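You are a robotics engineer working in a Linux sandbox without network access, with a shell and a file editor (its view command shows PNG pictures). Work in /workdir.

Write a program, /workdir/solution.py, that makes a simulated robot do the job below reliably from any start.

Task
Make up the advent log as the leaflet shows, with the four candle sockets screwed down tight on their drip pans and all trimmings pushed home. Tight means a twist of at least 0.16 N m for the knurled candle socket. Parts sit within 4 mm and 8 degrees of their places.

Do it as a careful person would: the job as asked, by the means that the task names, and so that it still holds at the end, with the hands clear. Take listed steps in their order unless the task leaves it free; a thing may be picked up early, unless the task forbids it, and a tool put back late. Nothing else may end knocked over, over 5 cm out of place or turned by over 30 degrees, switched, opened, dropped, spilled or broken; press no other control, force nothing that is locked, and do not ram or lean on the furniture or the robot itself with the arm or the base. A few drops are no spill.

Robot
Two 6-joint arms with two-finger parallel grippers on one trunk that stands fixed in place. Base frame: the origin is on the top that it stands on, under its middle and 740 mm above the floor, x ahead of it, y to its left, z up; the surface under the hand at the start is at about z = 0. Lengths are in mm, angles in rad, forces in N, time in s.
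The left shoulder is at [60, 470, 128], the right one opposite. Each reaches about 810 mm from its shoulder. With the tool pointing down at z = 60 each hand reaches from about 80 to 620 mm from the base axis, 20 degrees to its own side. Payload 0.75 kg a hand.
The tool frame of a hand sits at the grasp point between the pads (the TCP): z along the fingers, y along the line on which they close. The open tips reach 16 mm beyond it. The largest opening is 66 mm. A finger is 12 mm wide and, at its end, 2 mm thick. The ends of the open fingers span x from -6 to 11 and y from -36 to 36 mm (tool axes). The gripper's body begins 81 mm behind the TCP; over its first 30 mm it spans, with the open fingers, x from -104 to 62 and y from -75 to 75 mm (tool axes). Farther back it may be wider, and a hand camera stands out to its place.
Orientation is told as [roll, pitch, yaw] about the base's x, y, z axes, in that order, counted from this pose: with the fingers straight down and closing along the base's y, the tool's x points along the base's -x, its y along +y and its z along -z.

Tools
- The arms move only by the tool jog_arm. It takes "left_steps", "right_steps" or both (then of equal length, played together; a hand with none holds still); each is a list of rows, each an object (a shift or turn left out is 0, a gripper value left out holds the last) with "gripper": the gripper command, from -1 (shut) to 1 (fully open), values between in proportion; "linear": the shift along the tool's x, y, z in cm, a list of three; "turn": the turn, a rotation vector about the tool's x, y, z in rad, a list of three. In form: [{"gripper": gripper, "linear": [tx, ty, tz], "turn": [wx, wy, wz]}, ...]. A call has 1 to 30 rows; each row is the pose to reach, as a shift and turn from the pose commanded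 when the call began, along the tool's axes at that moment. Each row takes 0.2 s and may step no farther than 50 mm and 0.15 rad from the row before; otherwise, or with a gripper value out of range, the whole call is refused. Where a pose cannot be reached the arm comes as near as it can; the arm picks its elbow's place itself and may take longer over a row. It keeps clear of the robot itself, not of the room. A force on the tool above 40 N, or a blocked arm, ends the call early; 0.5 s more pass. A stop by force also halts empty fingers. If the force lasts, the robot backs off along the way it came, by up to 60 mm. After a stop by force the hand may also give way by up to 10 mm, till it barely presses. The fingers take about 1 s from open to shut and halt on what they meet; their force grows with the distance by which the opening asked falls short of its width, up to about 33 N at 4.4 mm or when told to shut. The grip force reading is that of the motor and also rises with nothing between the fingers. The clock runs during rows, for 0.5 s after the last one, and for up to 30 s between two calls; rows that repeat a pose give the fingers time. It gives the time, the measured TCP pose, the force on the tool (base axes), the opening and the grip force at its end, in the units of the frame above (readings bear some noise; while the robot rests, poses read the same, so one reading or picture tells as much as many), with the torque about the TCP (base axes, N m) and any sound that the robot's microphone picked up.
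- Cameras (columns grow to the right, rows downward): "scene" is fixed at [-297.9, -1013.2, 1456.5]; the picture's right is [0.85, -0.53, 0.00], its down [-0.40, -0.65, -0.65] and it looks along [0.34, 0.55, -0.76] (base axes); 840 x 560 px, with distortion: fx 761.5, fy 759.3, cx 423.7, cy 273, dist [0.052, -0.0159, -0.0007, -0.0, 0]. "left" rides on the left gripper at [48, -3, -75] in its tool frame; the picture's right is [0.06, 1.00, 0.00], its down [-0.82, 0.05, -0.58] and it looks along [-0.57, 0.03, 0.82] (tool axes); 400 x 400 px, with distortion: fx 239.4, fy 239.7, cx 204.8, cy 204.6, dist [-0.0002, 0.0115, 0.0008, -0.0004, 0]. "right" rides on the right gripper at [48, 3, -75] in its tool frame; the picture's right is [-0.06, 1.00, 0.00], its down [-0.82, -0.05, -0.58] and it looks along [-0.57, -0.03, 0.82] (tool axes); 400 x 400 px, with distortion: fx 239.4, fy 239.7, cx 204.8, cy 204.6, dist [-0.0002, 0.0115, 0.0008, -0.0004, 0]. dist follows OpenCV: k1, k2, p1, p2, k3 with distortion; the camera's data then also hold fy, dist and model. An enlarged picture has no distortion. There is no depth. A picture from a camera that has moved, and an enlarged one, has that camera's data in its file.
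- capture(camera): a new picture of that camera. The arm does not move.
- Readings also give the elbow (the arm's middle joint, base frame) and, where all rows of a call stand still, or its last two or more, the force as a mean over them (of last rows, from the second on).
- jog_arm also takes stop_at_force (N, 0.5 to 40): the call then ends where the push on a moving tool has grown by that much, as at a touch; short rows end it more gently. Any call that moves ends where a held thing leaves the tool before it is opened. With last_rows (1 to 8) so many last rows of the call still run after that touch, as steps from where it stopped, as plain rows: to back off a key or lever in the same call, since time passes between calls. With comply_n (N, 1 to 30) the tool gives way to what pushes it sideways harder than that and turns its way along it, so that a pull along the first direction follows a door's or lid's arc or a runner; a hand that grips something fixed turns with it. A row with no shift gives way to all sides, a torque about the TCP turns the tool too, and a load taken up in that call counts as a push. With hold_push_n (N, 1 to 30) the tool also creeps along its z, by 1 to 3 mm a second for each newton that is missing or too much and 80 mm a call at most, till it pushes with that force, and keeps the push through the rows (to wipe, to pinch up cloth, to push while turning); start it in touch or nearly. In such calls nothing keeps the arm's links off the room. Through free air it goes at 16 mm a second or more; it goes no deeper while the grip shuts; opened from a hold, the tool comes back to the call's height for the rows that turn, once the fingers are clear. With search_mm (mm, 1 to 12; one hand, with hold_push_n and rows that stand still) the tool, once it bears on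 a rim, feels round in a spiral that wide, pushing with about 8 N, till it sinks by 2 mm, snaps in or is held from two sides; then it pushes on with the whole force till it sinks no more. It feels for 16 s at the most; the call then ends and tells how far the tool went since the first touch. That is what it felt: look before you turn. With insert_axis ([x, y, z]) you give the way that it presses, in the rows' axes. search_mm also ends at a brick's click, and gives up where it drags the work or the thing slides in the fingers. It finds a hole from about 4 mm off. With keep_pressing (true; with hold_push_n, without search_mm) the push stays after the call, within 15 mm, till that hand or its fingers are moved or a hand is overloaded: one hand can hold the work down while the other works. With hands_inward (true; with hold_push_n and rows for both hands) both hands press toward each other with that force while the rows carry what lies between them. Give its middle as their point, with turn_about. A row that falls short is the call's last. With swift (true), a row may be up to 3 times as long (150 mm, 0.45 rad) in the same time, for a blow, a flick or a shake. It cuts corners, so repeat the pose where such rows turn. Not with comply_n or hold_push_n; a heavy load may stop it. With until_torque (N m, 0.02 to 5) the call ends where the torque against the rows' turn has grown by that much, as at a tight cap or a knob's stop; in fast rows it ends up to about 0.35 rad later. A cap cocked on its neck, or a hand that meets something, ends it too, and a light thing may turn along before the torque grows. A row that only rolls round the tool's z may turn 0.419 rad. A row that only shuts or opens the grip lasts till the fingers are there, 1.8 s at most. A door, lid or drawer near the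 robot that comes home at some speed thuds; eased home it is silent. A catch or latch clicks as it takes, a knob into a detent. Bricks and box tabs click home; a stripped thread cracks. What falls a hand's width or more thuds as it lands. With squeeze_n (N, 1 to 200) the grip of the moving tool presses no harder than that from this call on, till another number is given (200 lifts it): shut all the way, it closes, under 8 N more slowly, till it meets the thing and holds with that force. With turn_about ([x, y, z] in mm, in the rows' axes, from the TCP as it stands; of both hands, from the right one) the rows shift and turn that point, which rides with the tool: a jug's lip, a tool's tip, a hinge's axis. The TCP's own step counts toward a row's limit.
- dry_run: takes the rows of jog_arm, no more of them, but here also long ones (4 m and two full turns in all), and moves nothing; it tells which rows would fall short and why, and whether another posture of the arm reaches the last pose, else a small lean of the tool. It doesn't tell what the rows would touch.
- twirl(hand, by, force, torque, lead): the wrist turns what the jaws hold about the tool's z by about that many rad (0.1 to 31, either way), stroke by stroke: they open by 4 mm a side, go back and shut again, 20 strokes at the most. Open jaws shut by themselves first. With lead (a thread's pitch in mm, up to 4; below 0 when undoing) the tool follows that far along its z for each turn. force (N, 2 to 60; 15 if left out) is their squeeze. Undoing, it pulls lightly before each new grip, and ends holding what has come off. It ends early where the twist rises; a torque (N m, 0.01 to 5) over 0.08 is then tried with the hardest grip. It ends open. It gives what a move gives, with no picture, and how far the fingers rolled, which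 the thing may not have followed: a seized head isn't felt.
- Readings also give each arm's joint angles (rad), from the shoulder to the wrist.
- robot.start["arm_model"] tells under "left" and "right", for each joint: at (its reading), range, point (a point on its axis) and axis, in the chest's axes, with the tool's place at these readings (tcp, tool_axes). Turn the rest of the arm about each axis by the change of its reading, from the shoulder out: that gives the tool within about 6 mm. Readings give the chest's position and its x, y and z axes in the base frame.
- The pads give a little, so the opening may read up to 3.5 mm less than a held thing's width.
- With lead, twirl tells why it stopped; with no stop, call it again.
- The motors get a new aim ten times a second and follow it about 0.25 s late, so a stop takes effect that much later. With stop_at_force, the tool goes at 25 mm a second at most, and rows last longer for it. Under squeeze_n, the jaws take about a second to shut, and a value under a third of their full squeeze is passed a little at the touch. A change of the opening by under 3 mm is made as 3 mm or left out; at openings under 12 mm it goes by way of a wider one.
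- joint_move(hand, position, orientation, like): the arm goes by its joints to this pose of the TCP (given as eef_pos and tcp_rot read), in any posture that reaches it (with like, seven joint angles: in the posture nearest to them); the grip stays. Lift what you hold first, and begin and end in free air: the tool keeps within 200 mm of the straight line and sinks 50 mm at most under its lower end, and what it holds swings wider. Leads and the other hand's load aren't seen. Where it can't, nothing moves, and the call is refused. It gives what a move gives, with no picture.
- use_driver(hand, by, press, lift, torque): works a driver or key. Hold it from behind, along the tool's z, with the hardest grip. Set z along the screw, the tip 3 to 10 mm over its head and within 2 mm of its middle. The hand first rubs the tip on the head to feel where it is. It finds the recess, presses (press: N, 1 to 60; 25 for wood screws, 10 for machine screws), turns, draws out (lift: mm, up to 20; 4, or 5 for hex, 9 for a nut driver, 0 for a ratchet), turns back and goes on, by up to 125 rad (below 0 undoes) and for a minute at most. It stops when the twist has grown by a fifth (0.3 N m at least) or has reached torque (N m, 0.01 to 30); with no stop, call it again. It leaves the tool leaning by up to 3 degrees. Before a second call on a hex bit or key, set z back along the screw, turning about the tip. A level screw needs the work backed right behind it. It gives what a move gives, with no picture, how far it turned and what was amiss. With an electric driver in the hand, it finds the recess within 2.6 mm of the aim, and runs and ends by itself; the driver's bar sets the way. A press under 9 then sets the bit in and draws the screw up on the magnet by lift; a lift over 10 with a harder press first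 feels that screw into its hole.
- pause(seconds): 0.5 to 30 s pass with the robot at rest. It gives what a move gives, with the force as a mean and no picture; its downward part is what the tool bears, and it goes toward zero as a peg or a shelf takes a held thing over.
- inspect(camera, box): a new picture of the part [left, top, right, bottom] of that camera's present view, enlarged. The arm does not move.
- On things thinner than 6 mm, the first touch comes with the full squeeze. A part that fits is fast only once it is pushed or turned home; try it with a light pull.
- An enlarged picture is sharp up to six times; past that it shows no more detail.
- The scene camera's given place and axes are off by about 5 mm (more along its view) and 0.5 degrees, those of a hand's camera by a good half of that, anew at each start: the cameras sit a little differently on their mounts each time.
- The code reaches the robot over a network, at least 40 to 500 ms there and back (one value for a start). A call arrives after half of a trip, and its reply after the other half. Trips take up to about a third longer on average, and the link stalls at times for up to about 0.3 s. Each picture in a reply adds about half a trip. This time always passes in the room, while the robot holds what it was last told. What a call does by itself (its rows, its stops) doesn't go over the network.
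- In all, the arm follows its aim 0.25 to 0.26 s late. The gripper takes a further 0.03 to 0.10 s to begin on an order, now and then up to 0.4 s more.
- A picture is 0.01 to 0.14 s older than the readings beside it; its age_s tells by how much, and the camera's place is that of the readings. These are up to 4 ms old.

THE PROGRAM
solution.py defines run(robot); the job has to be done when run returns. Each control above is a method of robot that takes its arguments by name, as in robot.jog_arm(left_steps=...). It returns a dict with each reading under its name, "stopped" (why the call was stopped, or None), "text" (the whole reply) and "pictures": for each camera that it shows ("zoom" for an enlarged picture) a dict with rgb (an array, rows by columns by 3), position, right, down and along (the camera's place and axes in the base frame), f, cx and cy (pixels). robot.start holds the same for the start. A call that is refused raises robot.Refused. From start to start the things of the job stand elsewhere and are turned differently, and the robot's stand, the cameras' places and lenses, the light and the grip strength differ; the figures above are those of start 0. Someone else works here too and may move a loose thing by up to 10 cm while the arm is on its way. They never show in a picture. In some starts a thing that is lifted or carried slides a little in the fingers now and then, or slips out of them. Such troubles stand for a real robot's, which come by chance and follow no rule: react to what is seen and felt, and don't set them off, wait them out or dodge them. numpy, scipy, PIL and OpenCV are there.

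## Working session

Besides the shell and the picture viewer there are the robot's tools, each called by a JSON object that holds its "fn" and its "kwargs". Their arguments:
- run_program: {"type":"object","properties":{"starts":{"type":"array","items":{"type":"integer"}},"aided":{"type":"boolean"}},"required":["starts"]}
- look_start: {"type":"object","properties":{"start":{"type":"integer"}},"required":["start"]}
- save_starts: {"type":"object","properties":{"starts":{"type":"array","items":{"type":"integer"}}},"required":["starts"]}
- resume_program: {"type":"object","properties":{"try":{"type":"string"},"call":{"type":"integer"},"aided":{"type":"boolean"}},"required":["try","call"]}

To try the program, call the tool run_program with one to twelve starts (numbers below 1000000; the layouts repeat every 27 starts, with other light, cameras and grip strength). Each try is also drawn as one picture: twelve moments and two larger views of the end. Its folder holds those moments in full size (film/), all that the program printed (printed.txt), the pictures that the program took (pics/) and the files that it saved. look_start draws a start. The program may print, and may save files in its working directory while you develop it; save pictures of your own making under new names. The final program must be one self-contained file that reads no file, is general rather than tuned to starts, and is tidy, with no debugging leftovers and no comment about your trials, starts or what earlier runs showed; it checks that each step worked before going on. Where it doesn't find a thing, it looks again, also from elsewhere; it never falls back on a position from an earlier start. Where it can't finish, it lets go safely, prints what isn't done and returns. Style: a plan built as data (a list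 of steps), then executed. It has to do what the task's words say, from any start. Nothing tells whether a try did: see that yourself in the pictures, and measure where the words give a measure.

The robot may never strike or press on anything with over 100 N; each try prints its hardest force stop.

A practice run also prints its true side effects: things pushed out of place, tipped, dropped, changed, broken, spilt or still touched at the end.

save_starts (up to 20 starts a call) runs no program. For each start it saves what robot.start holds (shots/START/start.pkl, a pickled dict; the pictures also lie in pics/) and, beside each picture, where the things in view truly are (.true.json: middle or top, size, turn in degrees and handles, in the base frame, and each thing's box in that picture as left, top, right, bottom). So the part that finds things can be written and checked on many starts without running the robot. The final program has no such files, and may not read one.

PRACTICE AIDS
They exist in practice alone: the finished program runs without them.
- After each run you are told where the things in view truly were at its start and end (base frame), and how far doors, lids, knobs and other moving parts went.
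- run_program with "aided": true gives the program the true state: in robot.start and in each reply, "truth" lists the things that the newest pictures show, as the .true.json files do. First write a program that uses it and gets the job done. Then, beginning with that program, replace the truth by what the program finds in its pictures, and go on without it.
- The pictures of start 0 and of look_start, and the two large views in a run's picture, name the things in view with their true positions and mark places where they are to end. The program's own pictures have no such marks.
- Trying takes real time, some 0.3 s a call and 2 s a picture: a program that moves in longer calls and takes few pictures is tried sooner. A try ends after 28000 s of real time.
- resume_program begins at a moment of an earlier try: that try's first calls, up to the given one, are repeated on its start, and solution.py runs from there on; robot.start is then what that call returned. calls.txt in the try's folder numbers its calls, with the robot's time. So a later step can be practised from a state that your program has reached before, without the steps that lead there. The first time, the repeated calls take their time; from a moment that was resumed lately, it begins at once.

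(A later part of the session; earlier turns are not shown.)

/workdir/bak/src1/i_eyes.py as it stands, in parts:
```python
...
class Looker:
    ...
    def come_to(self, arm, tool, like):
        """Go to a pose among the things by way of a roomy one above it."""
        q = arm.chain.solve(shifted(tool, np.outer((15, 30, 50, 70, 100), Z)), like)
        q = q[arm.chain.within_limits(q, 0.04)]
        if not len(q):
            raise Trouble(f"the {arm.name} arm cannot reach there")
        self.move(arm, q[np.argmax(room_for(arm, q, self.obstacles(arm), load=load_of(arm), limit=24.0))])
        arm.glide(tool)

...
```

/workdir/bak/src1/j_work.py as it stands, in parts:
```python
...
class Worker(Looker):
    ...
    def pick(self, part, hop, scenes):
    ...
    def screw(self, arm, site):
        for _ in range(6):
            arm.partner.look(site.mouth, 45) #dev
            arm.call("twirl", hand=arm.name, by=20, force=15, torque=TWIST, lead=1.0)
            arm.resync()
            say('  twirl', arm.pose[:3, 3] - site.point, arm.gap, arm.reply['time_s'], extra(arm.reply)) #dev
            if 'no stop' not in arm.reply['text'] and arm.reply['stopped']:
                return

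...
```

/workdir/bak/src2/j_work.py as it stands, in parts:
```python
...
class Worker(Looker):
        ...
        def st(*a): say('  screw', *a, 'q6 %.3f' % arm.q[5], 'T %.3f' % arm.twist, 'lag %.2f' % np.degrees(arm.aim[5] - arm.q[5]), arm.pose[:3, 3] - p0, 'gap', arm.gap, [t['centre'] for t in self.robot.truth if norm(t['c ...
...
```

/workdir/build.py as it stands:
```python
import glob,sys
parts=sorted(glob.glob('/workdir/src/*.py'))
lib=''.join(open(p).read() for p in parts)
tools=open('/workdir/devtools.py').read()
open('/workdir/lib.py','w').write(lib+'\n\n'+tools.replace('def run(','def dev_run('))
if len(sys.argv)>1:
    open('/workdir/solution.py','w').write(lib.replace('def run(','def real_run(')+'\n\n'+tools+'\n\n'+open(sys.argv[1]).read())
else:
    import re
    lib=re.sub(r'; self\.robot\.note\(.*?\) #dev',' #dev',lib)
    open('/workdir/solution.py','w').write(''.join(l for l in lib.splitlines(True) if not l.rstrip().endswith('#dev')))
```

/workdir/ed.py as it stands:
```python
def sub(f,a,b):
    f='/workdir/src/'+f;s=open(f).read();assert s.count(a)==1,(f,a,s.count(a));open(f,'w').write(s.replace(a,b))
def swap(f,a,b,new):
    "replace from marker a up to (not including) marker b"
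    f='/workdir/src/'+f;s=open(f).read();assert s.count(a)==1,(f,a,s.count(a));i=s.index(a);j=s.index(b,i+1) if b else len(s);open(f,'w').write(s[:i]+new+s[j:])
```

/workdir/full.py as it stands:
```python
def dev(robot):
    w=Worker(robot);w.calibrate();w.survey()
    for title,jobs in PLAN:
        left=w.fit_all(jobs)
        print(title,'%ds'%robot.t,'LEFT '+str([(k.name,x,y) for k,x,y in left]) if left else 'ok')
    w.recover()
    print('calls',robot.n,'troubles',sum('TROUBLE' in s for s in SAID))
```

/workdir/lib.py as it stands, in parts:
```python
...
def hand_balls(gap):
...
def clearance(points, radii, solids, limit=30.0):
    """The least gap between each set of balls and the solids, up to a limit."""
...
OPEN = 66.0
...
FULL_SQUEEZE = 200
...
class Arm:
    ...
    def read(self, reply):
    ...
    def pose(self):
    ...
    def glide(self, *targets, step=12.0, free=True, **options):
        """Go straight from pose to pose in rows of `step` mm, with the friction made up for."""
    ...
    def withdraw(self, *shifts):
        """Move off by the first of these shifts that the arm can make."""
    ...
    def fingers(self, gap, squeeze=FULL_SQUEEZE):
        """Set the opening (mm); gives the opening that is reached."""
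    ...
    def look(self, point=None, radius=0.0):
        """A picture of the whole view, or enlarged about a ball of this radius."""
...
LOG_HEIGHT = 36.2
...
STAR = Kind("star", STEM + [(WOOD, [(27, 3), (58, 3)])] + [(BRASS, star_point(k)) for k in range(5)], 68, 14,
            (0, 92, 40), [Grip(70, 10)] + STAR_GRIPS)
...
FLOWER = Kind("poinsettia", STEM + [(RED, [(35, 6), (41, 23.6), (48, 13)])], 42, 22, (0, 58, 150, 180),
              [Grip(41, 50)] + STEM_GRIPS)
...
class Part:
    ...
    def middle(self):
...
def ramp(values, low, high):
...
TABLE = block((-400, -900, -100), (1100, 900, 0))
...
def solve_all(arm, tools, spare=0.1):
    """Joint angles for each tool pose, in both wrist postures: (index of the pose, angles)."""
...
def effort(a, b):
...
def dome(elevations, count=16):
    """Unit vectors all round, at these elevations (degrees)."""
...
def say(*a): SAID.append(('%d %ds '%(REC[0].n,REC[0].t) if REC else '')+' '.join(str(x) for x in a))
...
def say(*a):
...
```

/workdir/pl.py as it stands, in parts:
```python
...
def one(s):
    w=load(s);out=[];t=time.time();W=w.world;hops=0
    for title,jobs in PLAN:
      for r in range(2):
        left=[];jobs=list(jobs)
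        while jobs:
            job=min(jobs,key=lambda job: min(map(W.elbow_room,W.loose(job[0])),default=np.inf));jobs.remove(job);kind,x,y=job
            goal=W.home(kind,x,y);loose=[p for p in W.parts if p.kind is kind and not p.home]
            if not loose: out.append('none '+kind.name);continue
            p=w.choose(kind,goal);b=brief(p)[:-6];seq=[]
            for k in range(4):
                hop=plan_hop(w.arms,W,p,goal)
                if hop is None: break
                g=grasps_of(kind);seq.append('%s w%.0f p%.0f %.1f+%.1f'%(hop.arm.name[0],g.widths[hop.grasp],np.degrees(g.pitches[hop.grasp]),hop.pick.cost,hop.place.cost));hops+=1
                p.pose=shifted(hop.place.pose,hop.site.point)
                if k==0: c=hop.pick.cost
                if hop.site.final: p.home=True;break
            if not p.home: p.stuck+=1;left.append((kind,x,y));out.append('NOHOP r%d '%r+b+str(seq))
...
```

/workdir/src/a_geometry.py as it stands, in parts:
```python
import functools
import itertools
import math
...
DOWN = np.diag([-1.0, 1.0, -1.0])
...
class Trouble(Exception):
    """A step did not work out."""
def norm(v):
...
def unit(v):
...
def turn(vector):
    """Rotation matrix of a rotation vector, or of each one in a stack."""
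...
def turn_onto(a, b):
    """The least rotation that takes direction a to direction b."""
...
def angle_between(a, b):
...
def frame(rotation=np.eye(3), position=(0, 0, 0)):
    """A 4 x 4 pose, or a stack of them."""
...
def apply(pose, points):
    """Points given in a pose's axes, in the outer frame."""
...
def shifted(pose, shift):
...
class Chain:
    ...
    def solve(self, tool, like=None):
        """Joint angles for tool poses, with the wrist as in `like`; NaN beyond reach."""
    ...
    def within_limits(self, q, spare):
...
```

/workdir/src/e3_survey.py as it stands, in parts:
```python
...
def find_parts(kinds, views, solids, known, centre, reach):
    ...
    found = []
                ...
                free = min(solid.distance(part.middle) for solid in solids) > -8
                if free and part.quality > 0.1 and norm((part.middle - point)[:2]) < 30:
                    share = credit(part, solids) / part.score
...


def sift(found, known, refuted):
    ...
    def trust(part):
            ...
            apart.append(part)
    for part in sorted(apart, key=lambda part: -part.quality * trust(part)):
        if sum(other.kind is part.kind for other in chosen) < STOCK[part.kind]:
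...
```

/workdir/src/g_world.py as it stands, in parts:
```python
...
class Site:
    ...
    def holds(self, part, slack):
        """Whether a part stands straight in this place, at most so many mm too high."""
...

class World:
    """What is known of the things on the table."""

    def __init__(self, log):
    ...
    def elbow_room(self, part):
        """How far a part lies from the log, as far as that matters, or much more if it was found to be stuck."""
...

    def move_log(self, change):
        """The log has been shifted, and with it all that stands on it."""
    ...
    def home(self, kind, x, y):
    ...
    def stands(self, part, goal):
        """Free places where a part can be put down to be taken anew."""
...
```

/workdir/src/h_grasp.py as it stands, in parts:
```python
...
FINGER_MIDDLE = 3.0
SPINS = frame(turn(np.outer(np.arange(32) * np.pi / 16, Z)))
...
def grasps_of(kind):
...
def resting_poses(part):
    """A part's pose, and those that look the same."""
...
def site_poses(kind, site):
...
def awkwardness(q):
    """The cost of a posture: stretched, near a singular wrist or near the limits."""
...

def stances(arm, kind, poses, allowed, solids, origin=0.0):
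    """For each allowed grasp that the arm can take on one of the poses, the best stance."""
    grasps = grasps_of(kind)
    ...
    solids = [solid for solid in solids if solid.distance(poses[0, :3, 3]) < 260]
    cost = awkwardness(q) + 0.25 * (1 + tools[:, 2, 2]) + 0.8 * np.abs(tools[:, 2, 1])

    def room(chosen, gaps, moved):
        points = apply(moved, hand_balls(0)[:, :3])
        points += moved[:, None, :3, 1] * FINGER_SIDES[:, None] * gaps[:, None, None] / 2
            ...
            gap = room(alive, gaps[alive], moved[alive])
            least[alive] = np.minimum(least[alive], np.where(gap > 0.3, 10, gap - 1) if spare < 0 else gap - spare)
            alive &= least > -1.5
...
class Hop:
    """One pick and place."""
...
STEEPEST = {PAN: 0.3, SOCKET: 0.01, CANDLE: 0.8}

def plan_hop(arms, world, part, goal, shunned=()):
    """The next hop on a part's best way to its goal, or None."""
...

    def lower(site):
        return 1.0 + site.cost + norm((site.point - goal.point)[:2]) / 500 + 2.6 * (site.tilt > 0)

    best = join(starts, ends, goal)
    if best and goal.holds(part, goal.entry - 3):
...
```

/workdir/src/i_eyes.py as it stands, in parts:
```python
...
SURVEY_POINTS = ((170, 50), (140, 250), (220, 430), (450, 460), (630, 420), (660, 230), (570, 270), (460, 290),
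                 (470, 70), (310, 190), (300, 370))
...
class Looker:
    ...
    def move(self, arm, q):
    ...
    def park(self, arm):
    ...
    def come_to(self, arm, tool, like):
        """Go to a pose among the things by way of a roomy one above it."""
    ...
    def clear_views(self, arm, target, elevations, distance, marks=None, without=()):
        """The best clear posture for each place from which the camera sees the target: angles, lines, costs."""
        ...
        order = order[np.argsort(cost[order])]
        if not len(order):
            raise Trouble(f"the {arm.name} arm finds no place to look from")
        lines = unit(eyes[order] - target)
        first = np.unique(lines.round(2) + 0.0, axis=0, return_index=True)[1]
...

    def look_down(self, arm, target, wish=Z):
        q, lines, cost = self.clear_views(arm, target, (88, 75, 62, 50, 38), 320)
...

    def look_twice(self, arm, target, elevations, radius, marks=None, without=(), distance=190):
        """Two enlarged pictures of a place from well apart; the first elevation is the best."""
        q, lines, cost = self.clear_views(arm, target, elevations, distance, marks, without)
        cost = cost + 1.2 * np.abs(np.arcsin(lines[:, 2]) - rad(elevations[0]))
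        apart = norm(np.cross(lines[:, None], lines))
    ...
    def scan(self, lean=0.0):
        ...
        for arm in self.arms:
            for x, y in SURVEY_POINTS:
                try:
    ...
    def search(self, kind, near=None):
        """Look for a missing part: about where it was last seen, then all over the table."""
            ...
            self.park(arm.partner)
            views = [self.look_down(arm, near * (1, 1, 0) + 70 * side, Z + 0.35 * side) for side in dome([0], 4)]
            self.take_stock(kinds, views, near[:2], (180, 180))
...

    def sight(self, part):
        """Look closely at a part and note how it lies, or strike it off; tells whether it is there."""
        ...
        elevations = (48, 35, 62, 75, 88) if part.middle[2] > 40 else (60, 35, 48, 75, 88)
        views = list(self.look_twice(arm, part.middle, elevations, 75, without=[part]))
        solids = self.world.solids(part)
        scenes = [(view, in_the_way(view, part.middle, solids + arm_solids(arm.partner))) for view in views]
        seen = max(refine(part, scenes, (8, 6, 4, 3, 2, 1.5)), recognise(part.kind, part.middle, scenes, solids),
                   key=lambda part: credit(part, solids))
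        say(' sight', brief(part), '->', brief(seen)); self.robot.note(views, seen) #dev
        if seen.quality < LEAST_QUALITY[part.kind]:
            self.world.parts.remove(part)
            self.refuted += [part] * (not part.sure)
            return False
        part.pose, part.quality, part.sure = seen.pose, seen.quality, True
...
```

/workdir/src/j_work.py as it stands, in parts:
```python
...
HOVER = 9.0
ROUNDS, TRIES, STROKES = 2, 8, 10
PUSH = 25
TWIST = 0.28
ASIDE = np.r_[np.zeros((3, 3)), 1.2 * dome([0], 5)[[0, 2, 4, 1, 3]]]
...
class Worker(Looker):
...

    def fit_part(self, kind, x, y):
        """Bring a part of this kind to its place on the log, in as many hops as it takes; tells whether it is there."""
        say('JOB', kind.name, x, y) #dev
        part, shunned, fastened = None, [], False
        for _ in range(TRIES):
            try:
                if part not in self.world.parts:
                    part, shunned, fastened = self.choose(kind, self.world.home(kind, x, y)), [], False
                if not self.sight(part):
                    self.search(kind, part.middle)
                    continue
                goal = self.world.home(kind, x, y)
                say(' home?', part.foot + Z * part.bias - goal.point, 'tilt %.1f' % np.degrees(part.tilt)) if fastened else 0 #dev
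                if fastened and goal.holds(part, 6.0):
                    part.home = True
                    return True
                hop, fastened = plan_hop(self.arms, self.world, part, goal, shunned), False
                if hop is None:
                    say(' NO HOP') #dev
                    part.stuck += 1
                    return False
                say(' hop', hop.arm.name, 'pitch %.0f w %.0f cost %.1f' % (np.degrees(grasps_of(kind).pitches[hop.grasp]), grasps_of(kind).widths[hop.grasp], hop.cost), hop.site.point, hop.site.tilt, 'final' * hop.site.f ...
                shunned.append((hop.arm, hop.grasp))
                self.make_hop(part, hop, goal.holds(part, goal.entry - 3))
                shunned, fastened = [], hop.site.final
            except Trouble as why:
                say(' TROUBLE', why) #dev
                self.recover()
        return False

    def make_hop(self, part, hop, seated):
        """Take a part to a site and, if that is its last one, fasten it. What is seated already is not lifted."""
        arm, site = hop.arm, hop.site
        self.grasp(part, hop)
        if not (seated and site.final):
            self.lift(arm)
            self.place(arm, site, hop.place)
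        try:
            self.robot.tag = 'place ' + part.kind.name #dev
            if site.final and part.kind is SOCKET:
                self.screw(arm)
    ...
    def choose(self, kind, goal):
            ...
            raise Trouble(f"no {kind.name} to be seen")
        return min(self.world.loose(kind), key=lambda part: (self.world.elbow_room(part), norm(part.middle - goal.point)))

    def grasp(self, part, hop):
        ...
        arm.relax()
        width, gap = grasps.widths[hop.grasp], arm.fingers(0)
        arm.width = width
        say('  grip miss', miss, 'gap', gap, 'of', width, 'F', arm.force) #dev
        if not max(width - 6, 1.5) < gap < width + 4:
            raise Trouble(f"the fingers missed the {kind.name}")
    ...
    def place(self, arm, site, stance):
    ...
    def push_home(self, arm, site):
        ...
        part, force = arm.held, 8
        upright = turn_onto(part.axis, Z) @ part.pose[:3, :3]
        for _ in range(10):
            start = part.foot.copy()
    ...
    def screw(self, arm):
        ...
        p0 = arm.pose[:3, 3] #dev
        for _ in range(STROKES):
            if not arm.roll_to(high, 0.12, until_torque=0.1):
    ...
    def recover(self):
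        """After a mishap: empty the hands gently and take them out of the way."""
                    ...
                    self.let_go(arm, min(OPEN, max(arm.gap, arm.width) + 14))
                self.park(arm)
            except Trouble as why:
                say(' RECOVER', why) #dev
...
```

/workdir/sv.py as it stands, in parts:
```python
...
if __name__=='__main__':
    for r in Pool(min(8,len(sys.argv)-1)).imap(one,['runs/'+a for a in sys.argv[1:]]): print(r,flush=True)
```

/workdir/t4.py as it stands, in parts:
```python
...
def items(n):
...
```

```bash
cd /workdir && cat > x1.py <<'E'
from ed import *
sub('e3_survey.py','part.quality > 0.1 and','part.quality > 0.05 and')
sub('e3_survey.py','key=lambda part: -part.quality * trust(part))','key=lambda part: -part.quality * part.score * trust(part) ** 2)')
# stances
sub('h_grasp.py','''def stances(arm, kind, poses, allowed, solids, origin=0.0):
    """For each allowed grasp that the arm can take on one of the poses, the best stance."""''','''def stances(arm, kind, poses, allowed, solids, origin, failed):
    """For each allowed grasp that the arm can take on one of the poses, the best stance; `failed` hops are shunned."""''')
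sub('h_grasp.py','''0.8 * np.abs(tools[:, 2, 1])
''','''0.8 * np.abs(tools[:, 2, 1])
    for stance in (stance for hop in failed if hop.arm is arm for stance in (hop.pick, hop.place)):
        cost += 0.7 * ramp(effort(q, stance.q), 0.7, 0.2)
''')
sub('h_grasp.py','np.where(gap > 0.3, 10, gap - 1) if spare < 0','np.where(gap > 0.3, 10, 3 + 1.5 * gap) if spare < 0')
swap('h_grasp.py','def plan_hop','    def lower(site)','''def plan_hop(arms, world, part, goal, failed=()):
    """The next hop on a part's best way to its goal, or None."""
    kind, solids, grasps = part.kind, world.solids(part), grasps_of(part.kind)
    numbers = np.arange(len(grasps.costs))
    costs = grasps.costs + sum(0.4 * (grasps.widths == grasps.widths[hop.grasp]) for hop in failed)

    def options(poses, allowed, origin=0.0):
        return {arm: stances(arm, kind, poses, np.isin(numbers, list(allowed[arm])), solids, origin, failed)
                for arm in arms}

    def join(picks, places, site):
        hops = [Hop(costs[j] + picks[arm][j].cost + places[arm][j].cost + site.cost,
                    arm, j, picks[arm][j], places[arm][j], site)
                for arm in arms for j in picks[arm] if j in places[arm]]
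        return min(hops, key=lambda hop: hop.cost, default=None)

''')
swap('h_grasp.py','    best = join(starts, ends, goal)',None,'''    final = numbers[grasps.best & (np.abs(grasps.pitches) < STEEPEST.get(kind, 0.55))]
    starts = options(resting_poses(part), dict.fromkeys(arms, numbers))
    ends = options(site_poses(kind, goal), dict.fromkeys(arms, final), goal.point)
    best = join(starts, ends, goal)
    if best and goal.holds(part, goal.entry - 3):
        return best
    least = best.cost if best else np.inf
    floor = min((costs[j] + stance.cost for arm in arms for j, stance in starts[arm].items()), default=np.inf)
    for site in sorted(world.stands(part, goal), key=lower):
        if lower(site) + floor + 0.6 >= least:
            break
        poses = site_poses(kind, site)
        first = join(starts, options(poses, starts, site.point), site)
        if first is None:
            continue
        second = None if site.tilt else join(options(poses, ends), ends, goal)
        total = lower(site) - site.cost + first.cost + (second.cost if second else 0.4 if site.tilt else 2.5)
        if total < least:
            best, least = first, total
    return best


@dataclass
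class Stroke:
    """A stroke of the shut fingers that pushes a part along the table by `shift`."""
    arm: Arm
    q: np.ndarray
    first: np.ndarray
    last: np.ndarray
    shift: np.ndarray


def ways_out(world, part, solids):
    """The shifts by which a part can slide over the table into the open, the best first."""
    corners = apply(part.pose, part.kind.corners)
    shifts = (dome([0]) @ world.log[:3, :3].T)[:, None] * np.arange(10, 181, 10.0)[:, None]
    free = clearance(corners + Z * 3 + shifts[..., None, :], 0.0, solids).reshape(shifts.shape[:2]) > -3
    ends = np.array([part.foot, part.middle]) + shifts[..., None, :]
    room = clearance(ends, 0.0, [solid for solid in solids if solid is not TABLE], 50.0).reshape(free.shape)
    cost = norm(shifts) / 150 - room / 15 + 2 * ramp(ends[..., 1, 0], 480, 650) + 2 * ramp(ends[..., 1, 0], 170, 70)
    cost[~np.logical_and.accumulate(free, 1) | (norm(shifts) < 35) | (corners[:, 2].min() > 6)] = np.inf
    return [shifts[i, cost[i].argmin()] for i in np.argsort(cost.min(1)) if np.isfinite(cost[i].min())]


def plan_stroke(arms, world, part):
    """A stroke that brings a part out of a tight spot, or None."""
    solids, balls = world.solids(part), hand_balls(0)
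    leans = [turn_onto(Z, up) for up in np.r_[[Z], dome((75, 60, 45), 8)]]
    for shift in ways_out(world, part, solids):
        way = unit(shift)
        facings = (frame(leans)[:, None] @ SPINS[::4] @ frame(turn_onto(X, way) @ DOWN)).reshape(-1, 4, 4)
        tips = np.array([part.middle - back * way + aside * np.cross(Z, way) - down * Z for back, aside, down
                         in itertools.product((30, 45, 60, 75), (0, -6, 6), (2, 8))])
        backs = np.repeat((part.middle - tips) @ way, len(facings))
        first = (shifted(facings, tips[:, None]) @ frame(position=(-FINGER_MIDDLE, 0, -16))).reshape(-1, 4, 4)
        last = shifted(first, np.outer(backs - part.kind.size + norm(shift), way))
        room = clearance(apply(first, balls[:, :3]), balls[:, 3], part.solids, 10.0) - 2
        along = [first + share * (last - first) for share in (0, 1, 0.5, 0.25, 0.75, 0.12, 0.38, 0.62, 0.88)]
        for tools in along + [shifted(end, Z * rise) for end in (first, last) for rise in (20, 50)]:
            alive = np.flatnonzero(room > 0.5)
            room[alive] = np.minimum(room[alive], clearance(apply(tools[alive], balls[:, :3]), balls[:, 3], solids))
        choices, alive = [], np.flatnonzero(room > 0.5)
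        for arm in arms:
            index, q = solve_all(arm, first[alive], 0.15)
            index, far = alive[index], arm.chain.solve(last[alive[index]], q)
            good = arm.chain.within_limits(far, 0.12) & (far[:, 2] > 0.4) & (np.abs(far - q).max(1) < 1.0)
            cost = awkwardness(q) + awkwardness(far) + 1 + first[index, 2, 2] + backs[index] / 100 + 2 / room[index]
            choices += [(cost[i], Stroke(arm, q[i], first[index[i]], last[index[i]], shift)) for i in np.flatnonzero(good)]
        if choices:
            return min(choices, key=lambda choice: choice[0])[1]
    return None
''')
swap('j_work.py','    def fit_part','    def make_hop','''    def fit_part(self, kind, x, y):
        """Bring a part of this kind to its place on the log, in as many hops as it takes; tells whether it is there."""
        say('JOB', kind.name, x, y) #dev
        part, failed, fastened = None, [], False
        for _ in range(TRIES):
            try:
                if part not in self.world.parts:
                    part, failed, fastened = self.choose(kind, self.world.home(kind, x, y)), [], False
                if not self.sight(part):
                    self.search(kind, part.middle)
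                    continue
                goal = self.world.home(kind, x, y)
                say(' home?', part.foot + Z * part.bias - goal.point, 'tilt %.1f' % np.degrees(part.tilt)) if fastened else 0 #dev
                if fastened and goal.holds(part, 6.0) and abs(goal.misalignment(part)) < 0.1:
                    part.home = True
                    return True
                if self.world.is_taken(goal, part):
                    return False
                hop, fastened = plan_hop(self.arms, self.world, part, goal, failed), False
                stroke = plan_stroke(self.arms, self.world, part) if not hop or hop.pick.cost > TIGHT else None
                if stroke:
                    say(' hop stroke', stroke.arm.name, stroke.shift) #dev
                    self.push_out(part, stroke)
                elif hop:
                    say(' hop', hop.arm.name, 'pitch %.0f w %.0f cost %.1f+%.1f' % (np.degrees(grasps_of(kind).pitches[hop.grasp]), grasps_of(kind).widths[hop.grasp], hop.pick.cost, hop.place.cost), hop.site.point, hop.site.tilt, 'final' * hop.site.final) #dev
                    failed.append(hop)
                    self.make_hop(part, hop, goal.holds(part, goal.entry - 3))
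                    failed, fastened = [], hop.site.final
                else:
                    say(' NO HOP') #dev
                    part.stuck += 1
                    return False
            except Trouble as why:
                say(' TROUBLE', why) #dev
                self.recover()
        return False

    def push_out(self, part, stroke):
        """Push a part along the table with the shut fingers, to where it can be taken."""
        arm = stroke.arm
        self.robot.tag = 'stroke ' + part.kind.name #dev
        self.park(arm.partner)
        arm.width = arm.fingers(0)
        self.come_to(arm, shifted(stroke.first, Z * 40), stroke.q)
        arm.glide(stroke.first, step=4.0, free=False, stop_at_force=18)
        arm.glide(stroke.last, step=5.0, free=False, stop_at_force=25)
        part.pose = shifted(part.pose, stroke.shift)
        arm.withdraw(Z * 80, Z * 50, Z * 25)
        self.park(arm)
        arm.fingers(OPEN)

''')
sub('j_work.py','PUSH = 25\n','TIGHT = 2.5\nLIGHT_SQUEEZE = 10\nPUSH = 25\n')
sub('j_work.py','ROUNDS, TRIES, STROKES = 2, 8, 10','ROUNDS, TRIES, TURNS = 3, 8, 10')
sub('j_work.py','range(STROKES)','range(TURNS)')
sub('j_work.py','key=lambda part: (self.world.elbow_room(part), norm(part.middle - goal.point)))','''key=lambda part: (
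            not goal.holds(part, 30.0), self.world.elbow_room(part), norm(part.middle - goal.point)))''')
sub('j_work.py','''        width, gap = grasps.widths[hop.grasp], arm.fingers(0)
        arm.width = width
''','''        arm.width = width = grasps.widths[hop.grasp]
        soft = kind is FLOWER and grasps.best[hop.grasp]
        gap = arm.fingers(0, LIGHT_SQUEEZE if soft else FULL_SQUEEZE)
''')
sub('j_work.py','if not max(width - 6, 1.5) < gap < width + 4:','if not (width - 6 if grasps.best[hop.grasp] and not soft else 0.4 * width) < gap < width + 5:')
sub('j_work.py','''        upright = turn_onto(part.axis, Z) @ part.pose[:3, :3]
''','''        if part.kind is FLOWER:
            arm.fingers(0)
        upright = turn(Z * site.misalignment(part)) @ turn_onto(part.axis, Z) @ part.pose[:3, :3]
''')
sub('g_world.py','''

class World:''','''
    def misalignment(self, part):
        """The turn about the vertical that would make a star face the right way."""
        angle = self.yaw - math.atan2(part.pose[1, 0], part.pose[0, 0])
        return (angle + np.pi / 2) % np.pi - np.pi / 2 if part.kind is STAR else 0.0


class World:''')
sub('g_world.py','''    def move_log(''','''    def is_taken(self, site, part):
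        """Whether another loose part is where this one has to go."""
        return any(norm((other.middle - site.point)[:2]) < 24 and other.middle[2] > LOG_HEIGHT
                   for other in self.parts if other is not part and not other.home)

    def move_log(''')
# eyes
swap('i_eyes.py','    def look_down','    def look_twice','''    def look_down(self, arm, targets, wishes):
        """A picture of each target that can be seen, from about the direction that is wished for."""
        views = []
        for target, wish in zip(*np.broadcast_arrays(targets, wishes)):
            q, lines, cost = self.clear_views(arm, target, (88, 75, 62, 50, 38), 320)
            if len(q):
                with contextlib.suppress(Trouble):
                    self.move(arm, q[np.argmin(cost + 3 * angle_between(lines, wish))])
                    views.append(arm.look())
        return views

''')
sub('i_eyes.py','''        if not len(order):
            raise Trouble(f"the {arm.name} arm finds no place to look from")
''','')
sub('i_eyes.py','''        cost = cost + 1.2 * np.abs(np.arcsin''','''        if not len(q):
            raise Trouble(f"the {arm.name} arm finds no place to look from")
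        cost = cost + 1.2 * np.abs(np.arcsin''')
swap('i_eyes.py','            for x, y in SURVEY_POINTS:','            self.park(arm)\n        return views','''            targets = [(x, arm.side * y + self.world.log[1, 3], 10) for x, y in SURVEY_POINTS]
            views += self.look_down(arm, targets, Z - lean * X)
''')
sub('i_eyes.py','[self.look_down(arm, near * (1, 1, 0) + 70 * side, Z + 0.35 * side) for side in dome([0], 4)]','self.look_down(arm, near * (1, 1, 0) + Z * 45 + 60 * dome([0], 4), Z + 0.35 * dome([0], 4))')
sub('i_eyes.py','''        views = list(self.look_twice(arm, part.middle, elevations, 75, without=[part]))
''','''        try:
            views = list(self.look_twice(arm, part.middle, elevations, 75, without=[part]))
        except Trouble:
            if not part.sure:
                self.strike_off(part)
            raise
''')
sub('i_eyes.py','''            self.world.parts.remove(part)
            self.refuted += [part] * (not part.sure)
            return False''','''            self.strike_off(part)
            return False''')
sub('i_eyes.py','''    def sight(self, part):''','''    def strike_off(self, part):
        self.world.parts.remove(part)
        self.refuted += [part] * (not part.sure)

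    def sight(self, part):''')
sub('a_geometry.py','import functools\n','import contextlib\nimport functools\n')
E
python3 - < x1.py; python3 - <<'E'
s=open('/workdir/pl.py').read()
s=s.replace("                if hop is None: break\n","""                st=plan_stroke(w.arms,W,p) if not hop or hop.pick.cost>TIGHT else None
                if st:
                    seq.append('STROKE %s %s from %s dir %s (hop %s)'%(st.arm.name[0],st.shift,st.first[:3,3],(st.first[:3,2]*10).round(),hop and round(hop.pick.cost,1)));p.pose=shifted(p.pose,st.shift);c=9;continue
                if hop is None: break
""").replace('range(4)','range(6)')
open('/workdir/pl.py','w').write(s)
E
python3 build.py full.py; OMP_NUM_THREADS=1 python3 pl.py | grep -v '^ *$'
```

```text
0 (31 hops, 18s)
   hard bauble [ 408. -213.   17.] t72['r w30 p-45 3.2+0.7', 'l w30 p0 0.1+0.1']
1 (28 hops, 18s)
2 (28 hops, 13s)
3 (28 hops, 16s)
   NOHOP r0 star [560. 294.  -4.] t12[]
   NOHOP r1 star [560. 294.  -4.] t12[]
4 (28 hops, 13s)
   hard tree [ 439. -160.   13.] t105['r w6 p-105 1.9+0.1', 'l w32 p-82 0.2+0.4', 'l w32 p0 0.1+0.1']
5 (29 hops, 19s)
   hard tree [ 392. -212.   12.] t104['STROKE r [40. -0.  0.] from [ 335. -212.   25.] dir [  0.  -0. -10.] (hop None)', 'STROKE r [40. -0.  0.] from [ 375. -212.   26.] dir [  0.  -0. -10.] (hop None)', 'r w32 p98 1.1+0.1', 'l w32 p-75 0.2+0.5', 'l w32 p0 0.1+0.1']
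6 (28 hops, 14s)
   hard socket [255. 235.  14.] t91['l w27 p-82 1.7+0.4', 'r w27 p0 0.1+0.1']
   hard star [ 591. -263.    7.] t91['r w15 p-60 1.8+0.4', 'r w10 p-22 0.2+0.2']
7 (31 hops, 19s)
8 (28 hops, 20s)
   none star
9 (28 hops, 18s)
   hard star [ 640. -350.    6.] t92['r w15 p-75 1.7+0.3', 'l w10 p-22 0.2+0.2']
10 (30 hops, 16s)
   hard socket [258. 474.  14.] t88['l w27 p-82 2.2+0.3', 'l w27 p0 0.1+0.1']
   hard pine cone [ 386. -205.   22.] t84['r w37 p45 2.4+0.7', 'l w35 p0 0.1+0.1']
11 (32 hops, 17s)
   hard tree [ 205. -373.   12.] t105['r w32 p-90 1.9+0.6', 'r w32 p0 0.1+0.1']
12 (28 hops, 15s)
13 (28 hops, 16s)
14 (29 hops, 17s)
   hard star [ 557. -226.    6.] t92['r w15 p-82 1.8+0.7', 'r w10 p22 0.2+0.2']
15 (28 hops, 17s)
   hard socket [486.  63.  14.] t88['r w27 p53 1.7+0.3', 'r w27 p0 0.1+0.1']
16 (28 hops, 16s)
17 (27 hops, 14s)
   hard tree [ 498. -197.   12.] t104['r w32 p-90 2.3+0.6', 'r w32 p0 0.1+0.1']
   hard star [ 656. -383.    6.] t92['r w15 p-75 1.7+0.3', 'l w10 p-15 0.1+0.2']
   none pine cone
18 (27 hops, 16s)
   hard socket [524. 371.  14.] t90['l w27 p-82 1.4+0.3', 'l w27 p0 0.1+0.1']
   hard socket [175. 394.  14.] t88['l w27 p-75 1.5+0.3', 'l w27 p0 0.1+0.1']
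19 (29 hops, 12s)
20 (30 hops, 18s)
   hard tree [ 360. -215.   12.] t105['r w15 p-82 1.6+1.2', 'l w32 p0 0.1+0.1']
21 (28 hops, 14s)
   hard bauble [ 111. -289.   15.] t73['r w30 p68 1.9+0.5', 'l w30 p0 0.1+0.1']
22 (29 hops, 15s)
   hard tree [ 501. -201.   11.] t104['r w32 p-90 1.6+0.7', 'l w32 p0 0.1+0.1']
23 (29 hops, 19s)
   hard tree [475. -50.  12.] t104['STROKE r [ 1. 40. -0.] from [ 480. -113.   26.] dir [  2.   2. -10.] (hop 2.7)', 'l w32 p-75 2.1+0.5', 'l w32 p0 0.1+0.1']
24 (29 hops, 15s)
   hard socket [427. 229.  15.] t85['l w16 p82 1.5+0.1', 'r w27 p-45 0.3+0.3', 'r w27 p0 0.1+0.1']
   none pine cone
25 (28 hops, 12s)
26 (31 hops, 14s)
   hard tree [ 465. -216.   12.] t104['r w15 p-82 2.1+1.1', 'l w32 p0 0.1+0.1']
```

```bash
cd /workdir && cat > x1.py <<'E'
from ed import *
sub('h_grasp.py','''    free = clearance(corners + Z * 3 + shifts[..., None, :], 0.0, solids).reshape(shifts.shape[:2]) > -3
''','''    least = min(clearance(corners[None] + Z * 3, 0.0, solids)[0], -1) - 2
    free = clearance(corners + Z * 3 + shifts[..., None, :], 0.0, solids).reshape(shifts.shape[:2]) > least
''')
E
python3 - < x1.py; python3 build.py full.py; OMP_NUM_THREADS=1 python3 pl.py 0; sed -i 's/Pool(min(8,len(sys.argv)-1))/Pool(2,maxtasksperchild=1)/' sv.py; time OMP_NUM_THREADS=1 python3 sv.py $(cd runs; ls -d 02[3456]_start*)
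```

```text
0 (31 hops, 17s)
   hard bauble [ 408. -213.   17.] t72['STROKE r [70.  0.  0.] from [ 378. -216.   31.] dir [  0.  -0. -10.] (hop 3.2)', 'r w30 p60 0.5+0.5', 'l w30 p0 0.1+0.1']
runs/023_start1 n=20/16 extra socket [246.94 199.37   8.82] t88 q0.37; extra socket [534.31 307.92  11.61] t89 q0.40; extra socket [242.85 114.19  10.75] t88 q0.41; extra socket [528.7  398.18  12.45] t88 q0.33
runs/023_start10 n=20/16 extra socket [357.83 327.06  29.83] t90 q0.44; extra socket [253.34 133.03  10.47] t95 q0.34; extra socket [538.49 265.52  11.9 ] t89 q0.35; extra socket [258.33 473.97  12.72] t86 q0.25
runs/023_start12 n=20/16 extra socket [218.05165948  77.09294787  11.47402813] t90 q0.41; extra socket [167.86141934 381.63739687  11.42227991] t89 q0.39; extra socket [542.949849   400.12674896  13.34359971] t91 q0.35; extra socket [567.16736224 449.8695918   11.04912311] t95 q0.34
runs/023_start13 n=20/16 extra socket [491.80767777 135.35716009   8.98241823] t89 q0.27; extra socket [537.82861238 335.21262061  12.23035855] t90 q0.22; extra socket [536.96638934 420.9797322   15.03048356] t78 q0.17; extra socket [227.40230072 447.16221796  12.73634679] t18 q0.16
runs/023_start15 n=20/16 extra drip pan [163.20689894 333.14869215   2.87179786] t0 q0.25; extra socket [485.91092193  63.12344491  13.84144766] t86 q0.32; extra socket [231.99156803 506.0643977   12.61191594] t83 q0.19; extra socket [234.54393544  52.64618259  11.60119009] t92 q0.20
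runs/023_start16 n=20/16 extra socket [549.6310072  340.50842449  11.69089702] t87 q0.35; extra socket [229.35923166 466.00755723  10.71659603] t91 q0.28; extra socket [249.39949088  73.52925534  11.23348754] t79 q0.25; extra socket [558.46739923 401.56677953  13.63564003] t84 q0.18
runs/023_start4 n=20/16 extra socket [557.87184079 338.58528553  11.43320276] t87 q0.34; extra socket [183.07770301 429.06246348  14.9810816 ] t115 q0.34; extra socket [541.63188103 423.05517775   9.79119634] t86 q0.31; extra socket [215.08883951 550.35549408  12.50313452] t90 q0.20
runs/023_start5 n=20/16 extra socket [424.96364991 375.68518509  30.23524231] t91 q0.43; extra socket [209.15150724 402.95045201  15.08856061] t119 q0.30; extra socket [568.75726072 398.96418765  11.55712529] t87 q0.28; extra socket [515.71128288 476.26530412  10.24629728] t88 q0.24
runs/024_start14 n=20/16 extra socket [523.01535866 351.32783228  11.03133551] t87 q0.36; extra socket [191.87227151 161.29072296  11.32807867] t86 q0.34; extra socket [491.90127632 458.12938441  11.35545145] t89 q0.33; extra socket [516.21683428 398.18964298  11.70983828] t92 q0.32
runs/024_start17 n=20/16 extra socket [429.29800386 322.03869527  32.06574494] t90 q0.57; extra socket [508.07814381 228.62112756  11.3755546 ] t90 q0.47; extra socket [247.37430908 201.30921567  11.26634398] t92 q0.41; extra socket [183.14624043 270.46352125  12.18767719] t91 q0.39
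runs/024_start18 n=20/16 extra socket [449.21485097 382.75706439  30.3520009 ] t90 q0.48; extra socket [257.38669867 198.60004166   9.54273379] t87 q0.36; extra socket [175.18928176 393.9816124   13.59014823] t83 q0.36; extra socket [523.98733546 371.47556196  11.87104519] t84 q0.37
runs/024_start19 n=20/16 extra poinsettia [ 175.72146818 -353.09425686   45.87205807] t0 q0.31; extra socket [195.52206611 390.16356039  10.46404185] t91 q0.35; extra socket [264.58682495  96.06257841  10.57020013] t93 q0.30; extra socket [548.02344451 292.06933675  12.12591607] t91 q0.27
runs/024_start3 n=20/16 extra socket [276.1424598  342.50297329  29.8624505 ] t90 q0.41; extra socket [210.57353833 176.06892118  11.28489302] t85 q0.33; extra socket [238.57623539  72.32563202  11.55425364] t90 q0.33; extra socket [162.0087279  371.71572003  10.68871191] t87 q0.25
runs/024_start6 n=20/16 extra socket [254.17632085 235.68581946  11.28246053] t88 q0.33; extra socket [217.50510547 461.82800626  10.33305089] t84 q0.24; extra socket [185.38757235 310.61372494  11.71955563] t88 q0.21; extra socket [505.214277   483.66560927   8.80119209] t90 q0.14
runs/024_start7 n=20/16 extra candle [457.73064143 417.68209516  66.82233234] t0 q0.27; extra socket [547.79740911 326.25455938  10.82878252] t88 q0.31; extra socket [492.41399987 109.33405212  11.2914692 ] t91 q0.29; extra socket [231.43394328 514.11600518  11.16492044] t81 q0.18
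runs/024_start8 n=20/16 extra drip pan [559.21432641 375.37938573   1.57765387] t0 q0.33; extra socket [533.09618443 308.09746441  11.81502267] t87 q0.41; extra socket [238.50077027 218.70916295  10.82363376] t95 q0.35; extra socket [192.608942   371.9432787   11.29875421] t85 q0.32
runs/025_start20 n=20/16 extra bauble [223.84613457 -85.55552678  17.50268437] t74 q0.40; extra socket [190.1679415  394.33027333  11.55649254] t92 q0.42; extra socket [493.65515895 138.19833197  10.71085762] t91 q0.38; extra socket [535.8399562  439.20756687  12.89475353] t93 q0.29
runs/025_start21 n=20/16 extra socket [411.95676132 313.17412823  30.10990339] t92 q0.44; extra poinsettia [ 104.47949438 -335.17492078   46.54038974] t11 q0.25; extra socket [551.78971329 390.13768347  13.89792335] t88 q0.21; extra socket [189.90458303 397.16373191  10.30888974] t88 q0.20
runs/025_start22 n=20/16 extra socket [419.79684637 249.9795127   32.62412403] t87 q0.55; extra socket [237.98693435 224.53403141  13.2871154 ] t86 q0.42; extra socket [202.41854204 378.68605769  12.32064869] t88 q0.37; extra socket [559.09835359 391.49373754  13.58478906] t85 q0.28
runs/025_start23 n=20/16 extra socket [250.69487399 272.15152708  11.05814797] t87 q0.43; extra socket [193.21980714 375.60278466  11.02501278] t91 q0.36; extra socket [216.10976417 515.51550248  10.48050638] t88 q0.35; extra socket [550.44473153 433.4417517   11.15784727] t90 q0.30
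runs/025_start24 n=20/16 extra socket [427.03283923 229.42657113  13.81405935] t86 q0.51; extra socket [181.96597174 330.30451242  13.1603618 ] t88 q0.46; extra bauble [ 181.43687568 -327.00032862   15.21601957] t74 q0.34; extra socket [530.75041007 468.90234628  13.20978575] t88 q0.35
runs/025_start25 n=20/16 extra socket [430.53421754 224.42000119  13.79264362] t89 q0.41; extra socket [249.25393095 205.98694136  10.35924435] t83 q0.29; extra socket [241.43675851 144.68700798  12.54083274] t94 q0.25; extra socket [177.71376585 258.30946202  12.81145386] t81 q0.21
runs/025_start26 n=20/16 extra socket [530.15820193 441.69943873  11.13618204] t89 q0.45; extra socket [513.80137342 493.57772579  10.41037502] t87 q0.45; extra socket [240.29737978 203.14569184  11.65127502] t88 q0.39; extra socket [202.78126916 420.54345494  11.45084227] t87 q0.33
runs/026_start0 n=20/16 extra socket [426.63684974 358.98779357  30.92120075] t89 q0.50; extra socket [556.67606125 322.64990821  10.63247593] t91 q0.43; extra socket [222.74350256 214.52584188   9.85306118] t92 q0.37; extra socket [190.03572999 402.39268625  10.78085518] t89 q0.29
runs/026_start11 n=20/16 extra tree [ 206.11258469 -372.89965331   12.52994929] t105 q0.28; extra socket [488.32790074 336.6037299   29.04315877] t89 q0.39; extra socket [267.26016537 146.45184403   9.71122038] t88 q0.33; extra socket [213.25056376 454.20121291  10.75027334] t94 q0.27
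runs/026_start2 n=20/16 extra socket [435.41161869 361.45914217  30.43802353] t89 q0.49; extra socket [512.63915355 459.41807527  10.64290891] t87 q0.35; extra socket [557.22780261 426.38861308  10.339169  ] t91 q0.30; extra socket [194.1594694  468.63084767  12.93540093] t92 q0.21
runs/026_start9 n=20/16 extra socket [489.72606868 111.85733079  11.98023869] t90 q0.24; extra socket [512.41357738 492.31496597   9.49386765] t83 q0.18; extra socket [198.79409816 464.46048865  10.54304714] t93 q0.16; extra socket [519.96712111 439.05155749   9.05769865] t86 q0.15
real	7m8.142s
user	13m45.083s
sys	0m3.697s
```

```bash
cd /workdir && grep -n "JOB bauble" runs/021_start11/log.txt; awk '/JOB bauble/{c++} c==2' runs/021_start11/log.txt | grep -v "reg\|pan q" | head -50 | cut -c1-190
```

```text
301:1717 2428s JOB bauble -50 178
428:2037 2930s JOB bauble -50 -178
2037 2930s JOB bauble -50 -178
2041 2934s  sight bauble [ 517.  -228.8   15.3] t71 q0.34 -> bauble [ 517.2 -228.6   15.4] t73 q0.43
2041 2934s  hop right pitch -82 w 30 cost 4.0 [ 328.6 -166.1   25.2] 0.0 
2046 2941s   pre [ 0.5 -0.5  0.6] q 0.40 bias 0.0
2050 2946s   grip miss [ 2.  -0.5  5. ] gap 26.8 of 29.6 F [8.4 2.8 4.3]
2051 2948s  TROUBLE the right arm stopped in row 4 (right hand): the held thing left the tool; the commanded pose is now the measured one
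2059 2959s  sight bauble [ 517.2 -229.4   29.8] t73 q0.43 -> bauble [ 518.2 -229.4   16.4] t72 q0.43
2059 2959s  hop right pitch -90 w 30 cost 3.1 [ 328.6 -166.1   25.2] 0.0 
2064 2966s   pre [ 0.4 -1.  -0.4] q 0.43 bias 0.0
2066 2970s  TROUBLE the right arm stopped in row 7 (right hand): the force on the tool changed by as much as was asked; the commanded pose now lies on the row's line, as far along as the too
2074 2982s  sight bauble [ 518.2 -229.4   16.4] t72 q0.43 -> bauble [ 518.5 -229.7   15.6] t72 q0.44
2074 2982s  hop right pitch -90 w 30 cost 6.1 [ 328.6 -166.1   25.2] 0.0 
2079 2989s   pre [ 0.4 -0.6  0.2] q 0.43 bias 0.0
2083 2995s   grip miss [ 1.5 -1.6  5.5] gap 26.8 of 29.6 F [-2.7 -1.4  0.5]
2084 2997s  TROUBLE the right arm stopped in row 3 (right hand): the held thing left the tool; the commanded pose is now the measured one
2092 3008s  sight bauble [ 518.4 -229.8   25.8] t72 q0.44 -> bauble [ 523.8 -231.2   15.9] t73 q0.41
2092 3008s  hop right pitch 75 w 30 cost 3.8 [ 240.  -147.3    0. ] 1.2740903539558606 
2096 3013s   pre [1.5 0.8 0.7] q 0.45 bias 1.0
2098 3016s  TROUBLE the right arm stopped in row 2 (right hand): the force on the tool changed by as much as was asked; the commanded pose now lies on the row's line, as far along as the too
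2106 3027s  sight bauble [ 523.8 -231.2   14.9] t73 q0.41 -> bauble [ 523.9 -231.5   15.9] t73 q0.42
2106 3027s  hop right pitch 82 w 30 cost 5.0 [ 240.  -147.3    0. ] 1.2740903539558606 
2110 3031s   pre [1.1 0.3 0.7] q 0.46 bias 1.0
2114 3037s   grip miss [0.8 1.2 1.1] gap 28.5 of 29.6 F [-7.3 -2.5  0.4]
2115 3039s   lifted [-1.  -0.1 23.8] gap 28.5 F [-2.1 -0.1 -4.7]
2128 3058s  sight bauble [ 240.  -147.3   15.8] t73 q0.42 -> bauble [ 240.9 -147.6   16.1] t74 q0.43
2128 3058s  hop right pitch 15 w 30 cost 0.5 [ 328.7 -166.1   18.2] 0.0 final
2133 3065s   pre [-0.5 -1.1 -0.6] q 0.53 bias 1.0
2137 3071s   grip miss [ 1.6 -1.5 -1. ] gap 28.2 of 29.6 F [ 0.5 -1.9  0.1]
2138 3073s   lifted [-0.5  0.  24.9] gap 28.2 F [-0.9  0.  -9. ]
2140 3074s REFUSED joint_move it found no way there; nothing moved
2151 3093s   observe bauble [ 328.4 -164.8   90.8] t6 q0.28 foot change [-3.5  2.1 -1.6] axis change 5.6 at [-3.7  3.7 11.7]
2159 3103s   observe bauble [ 327.1 -164.9   87. ] t0 q0.29 foot change [-0.3 -0.3 -0.2] axis change 0.5 at [-1.5  1.3  7.7]
2160 3106s   over [0.2 0.4 3.2]
2162 3115s   probe [0. 0. 0.] [-0.5 -0.8 -5.9] F [-7.7 -9.5 -1. ] gap 28.2
2163 3116s   deeper [-1.  -0.4 -8.7] F [2.  2.6 3.7] gap 28.2
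2169 3123s   observe bauble [ 328.7 -166.5   71.3] t1 q0.31 foot change [1.2 0.4 0.9] axis change 1.1 at [ 0.4  0.4 -7.9]
2170 3125s   press 8 [-0.1 -0.6  5.8] F [-4.6 -6.  -0.2] gap 28.2 
2171 3126s   press 8.0 [0.5 0.3 3.5] F [-1.7 -3.1  2.9] gap 28.2 
2172 3127s   press 15.0 [1.6 0.8 1. ] F [-2.  -3.6 14.6] gap 28.2 
2173 3129s   press 22.0 [ 1.8  0.5 -5.1] F [ 1.5 -0.2 20.2] gap 26.0 
2181 3140s  sight bauble [ 328.7 -166.1   61.2] t0 q0.43 -> bauble [ 329.3 -166.6   62.1] t0 q0.46
2181 3140s  home? [ 0.7 -0.5  0.8] tilt 0.0
2181 3140s JOB star 50 0
2274 3238s  TROUBLE no star to be seen
2366 3338s  TROUBLE no star to be seen
2458 3440s  TROUBLE no star to be seen
2550 3541s  TROUBLE no star to be seen
2642 3643s  TROUBLE no star to be seen
2734 3744s  TROUBLE no star to be seen
2826 3846s  TROUBLE no star to be seen
```

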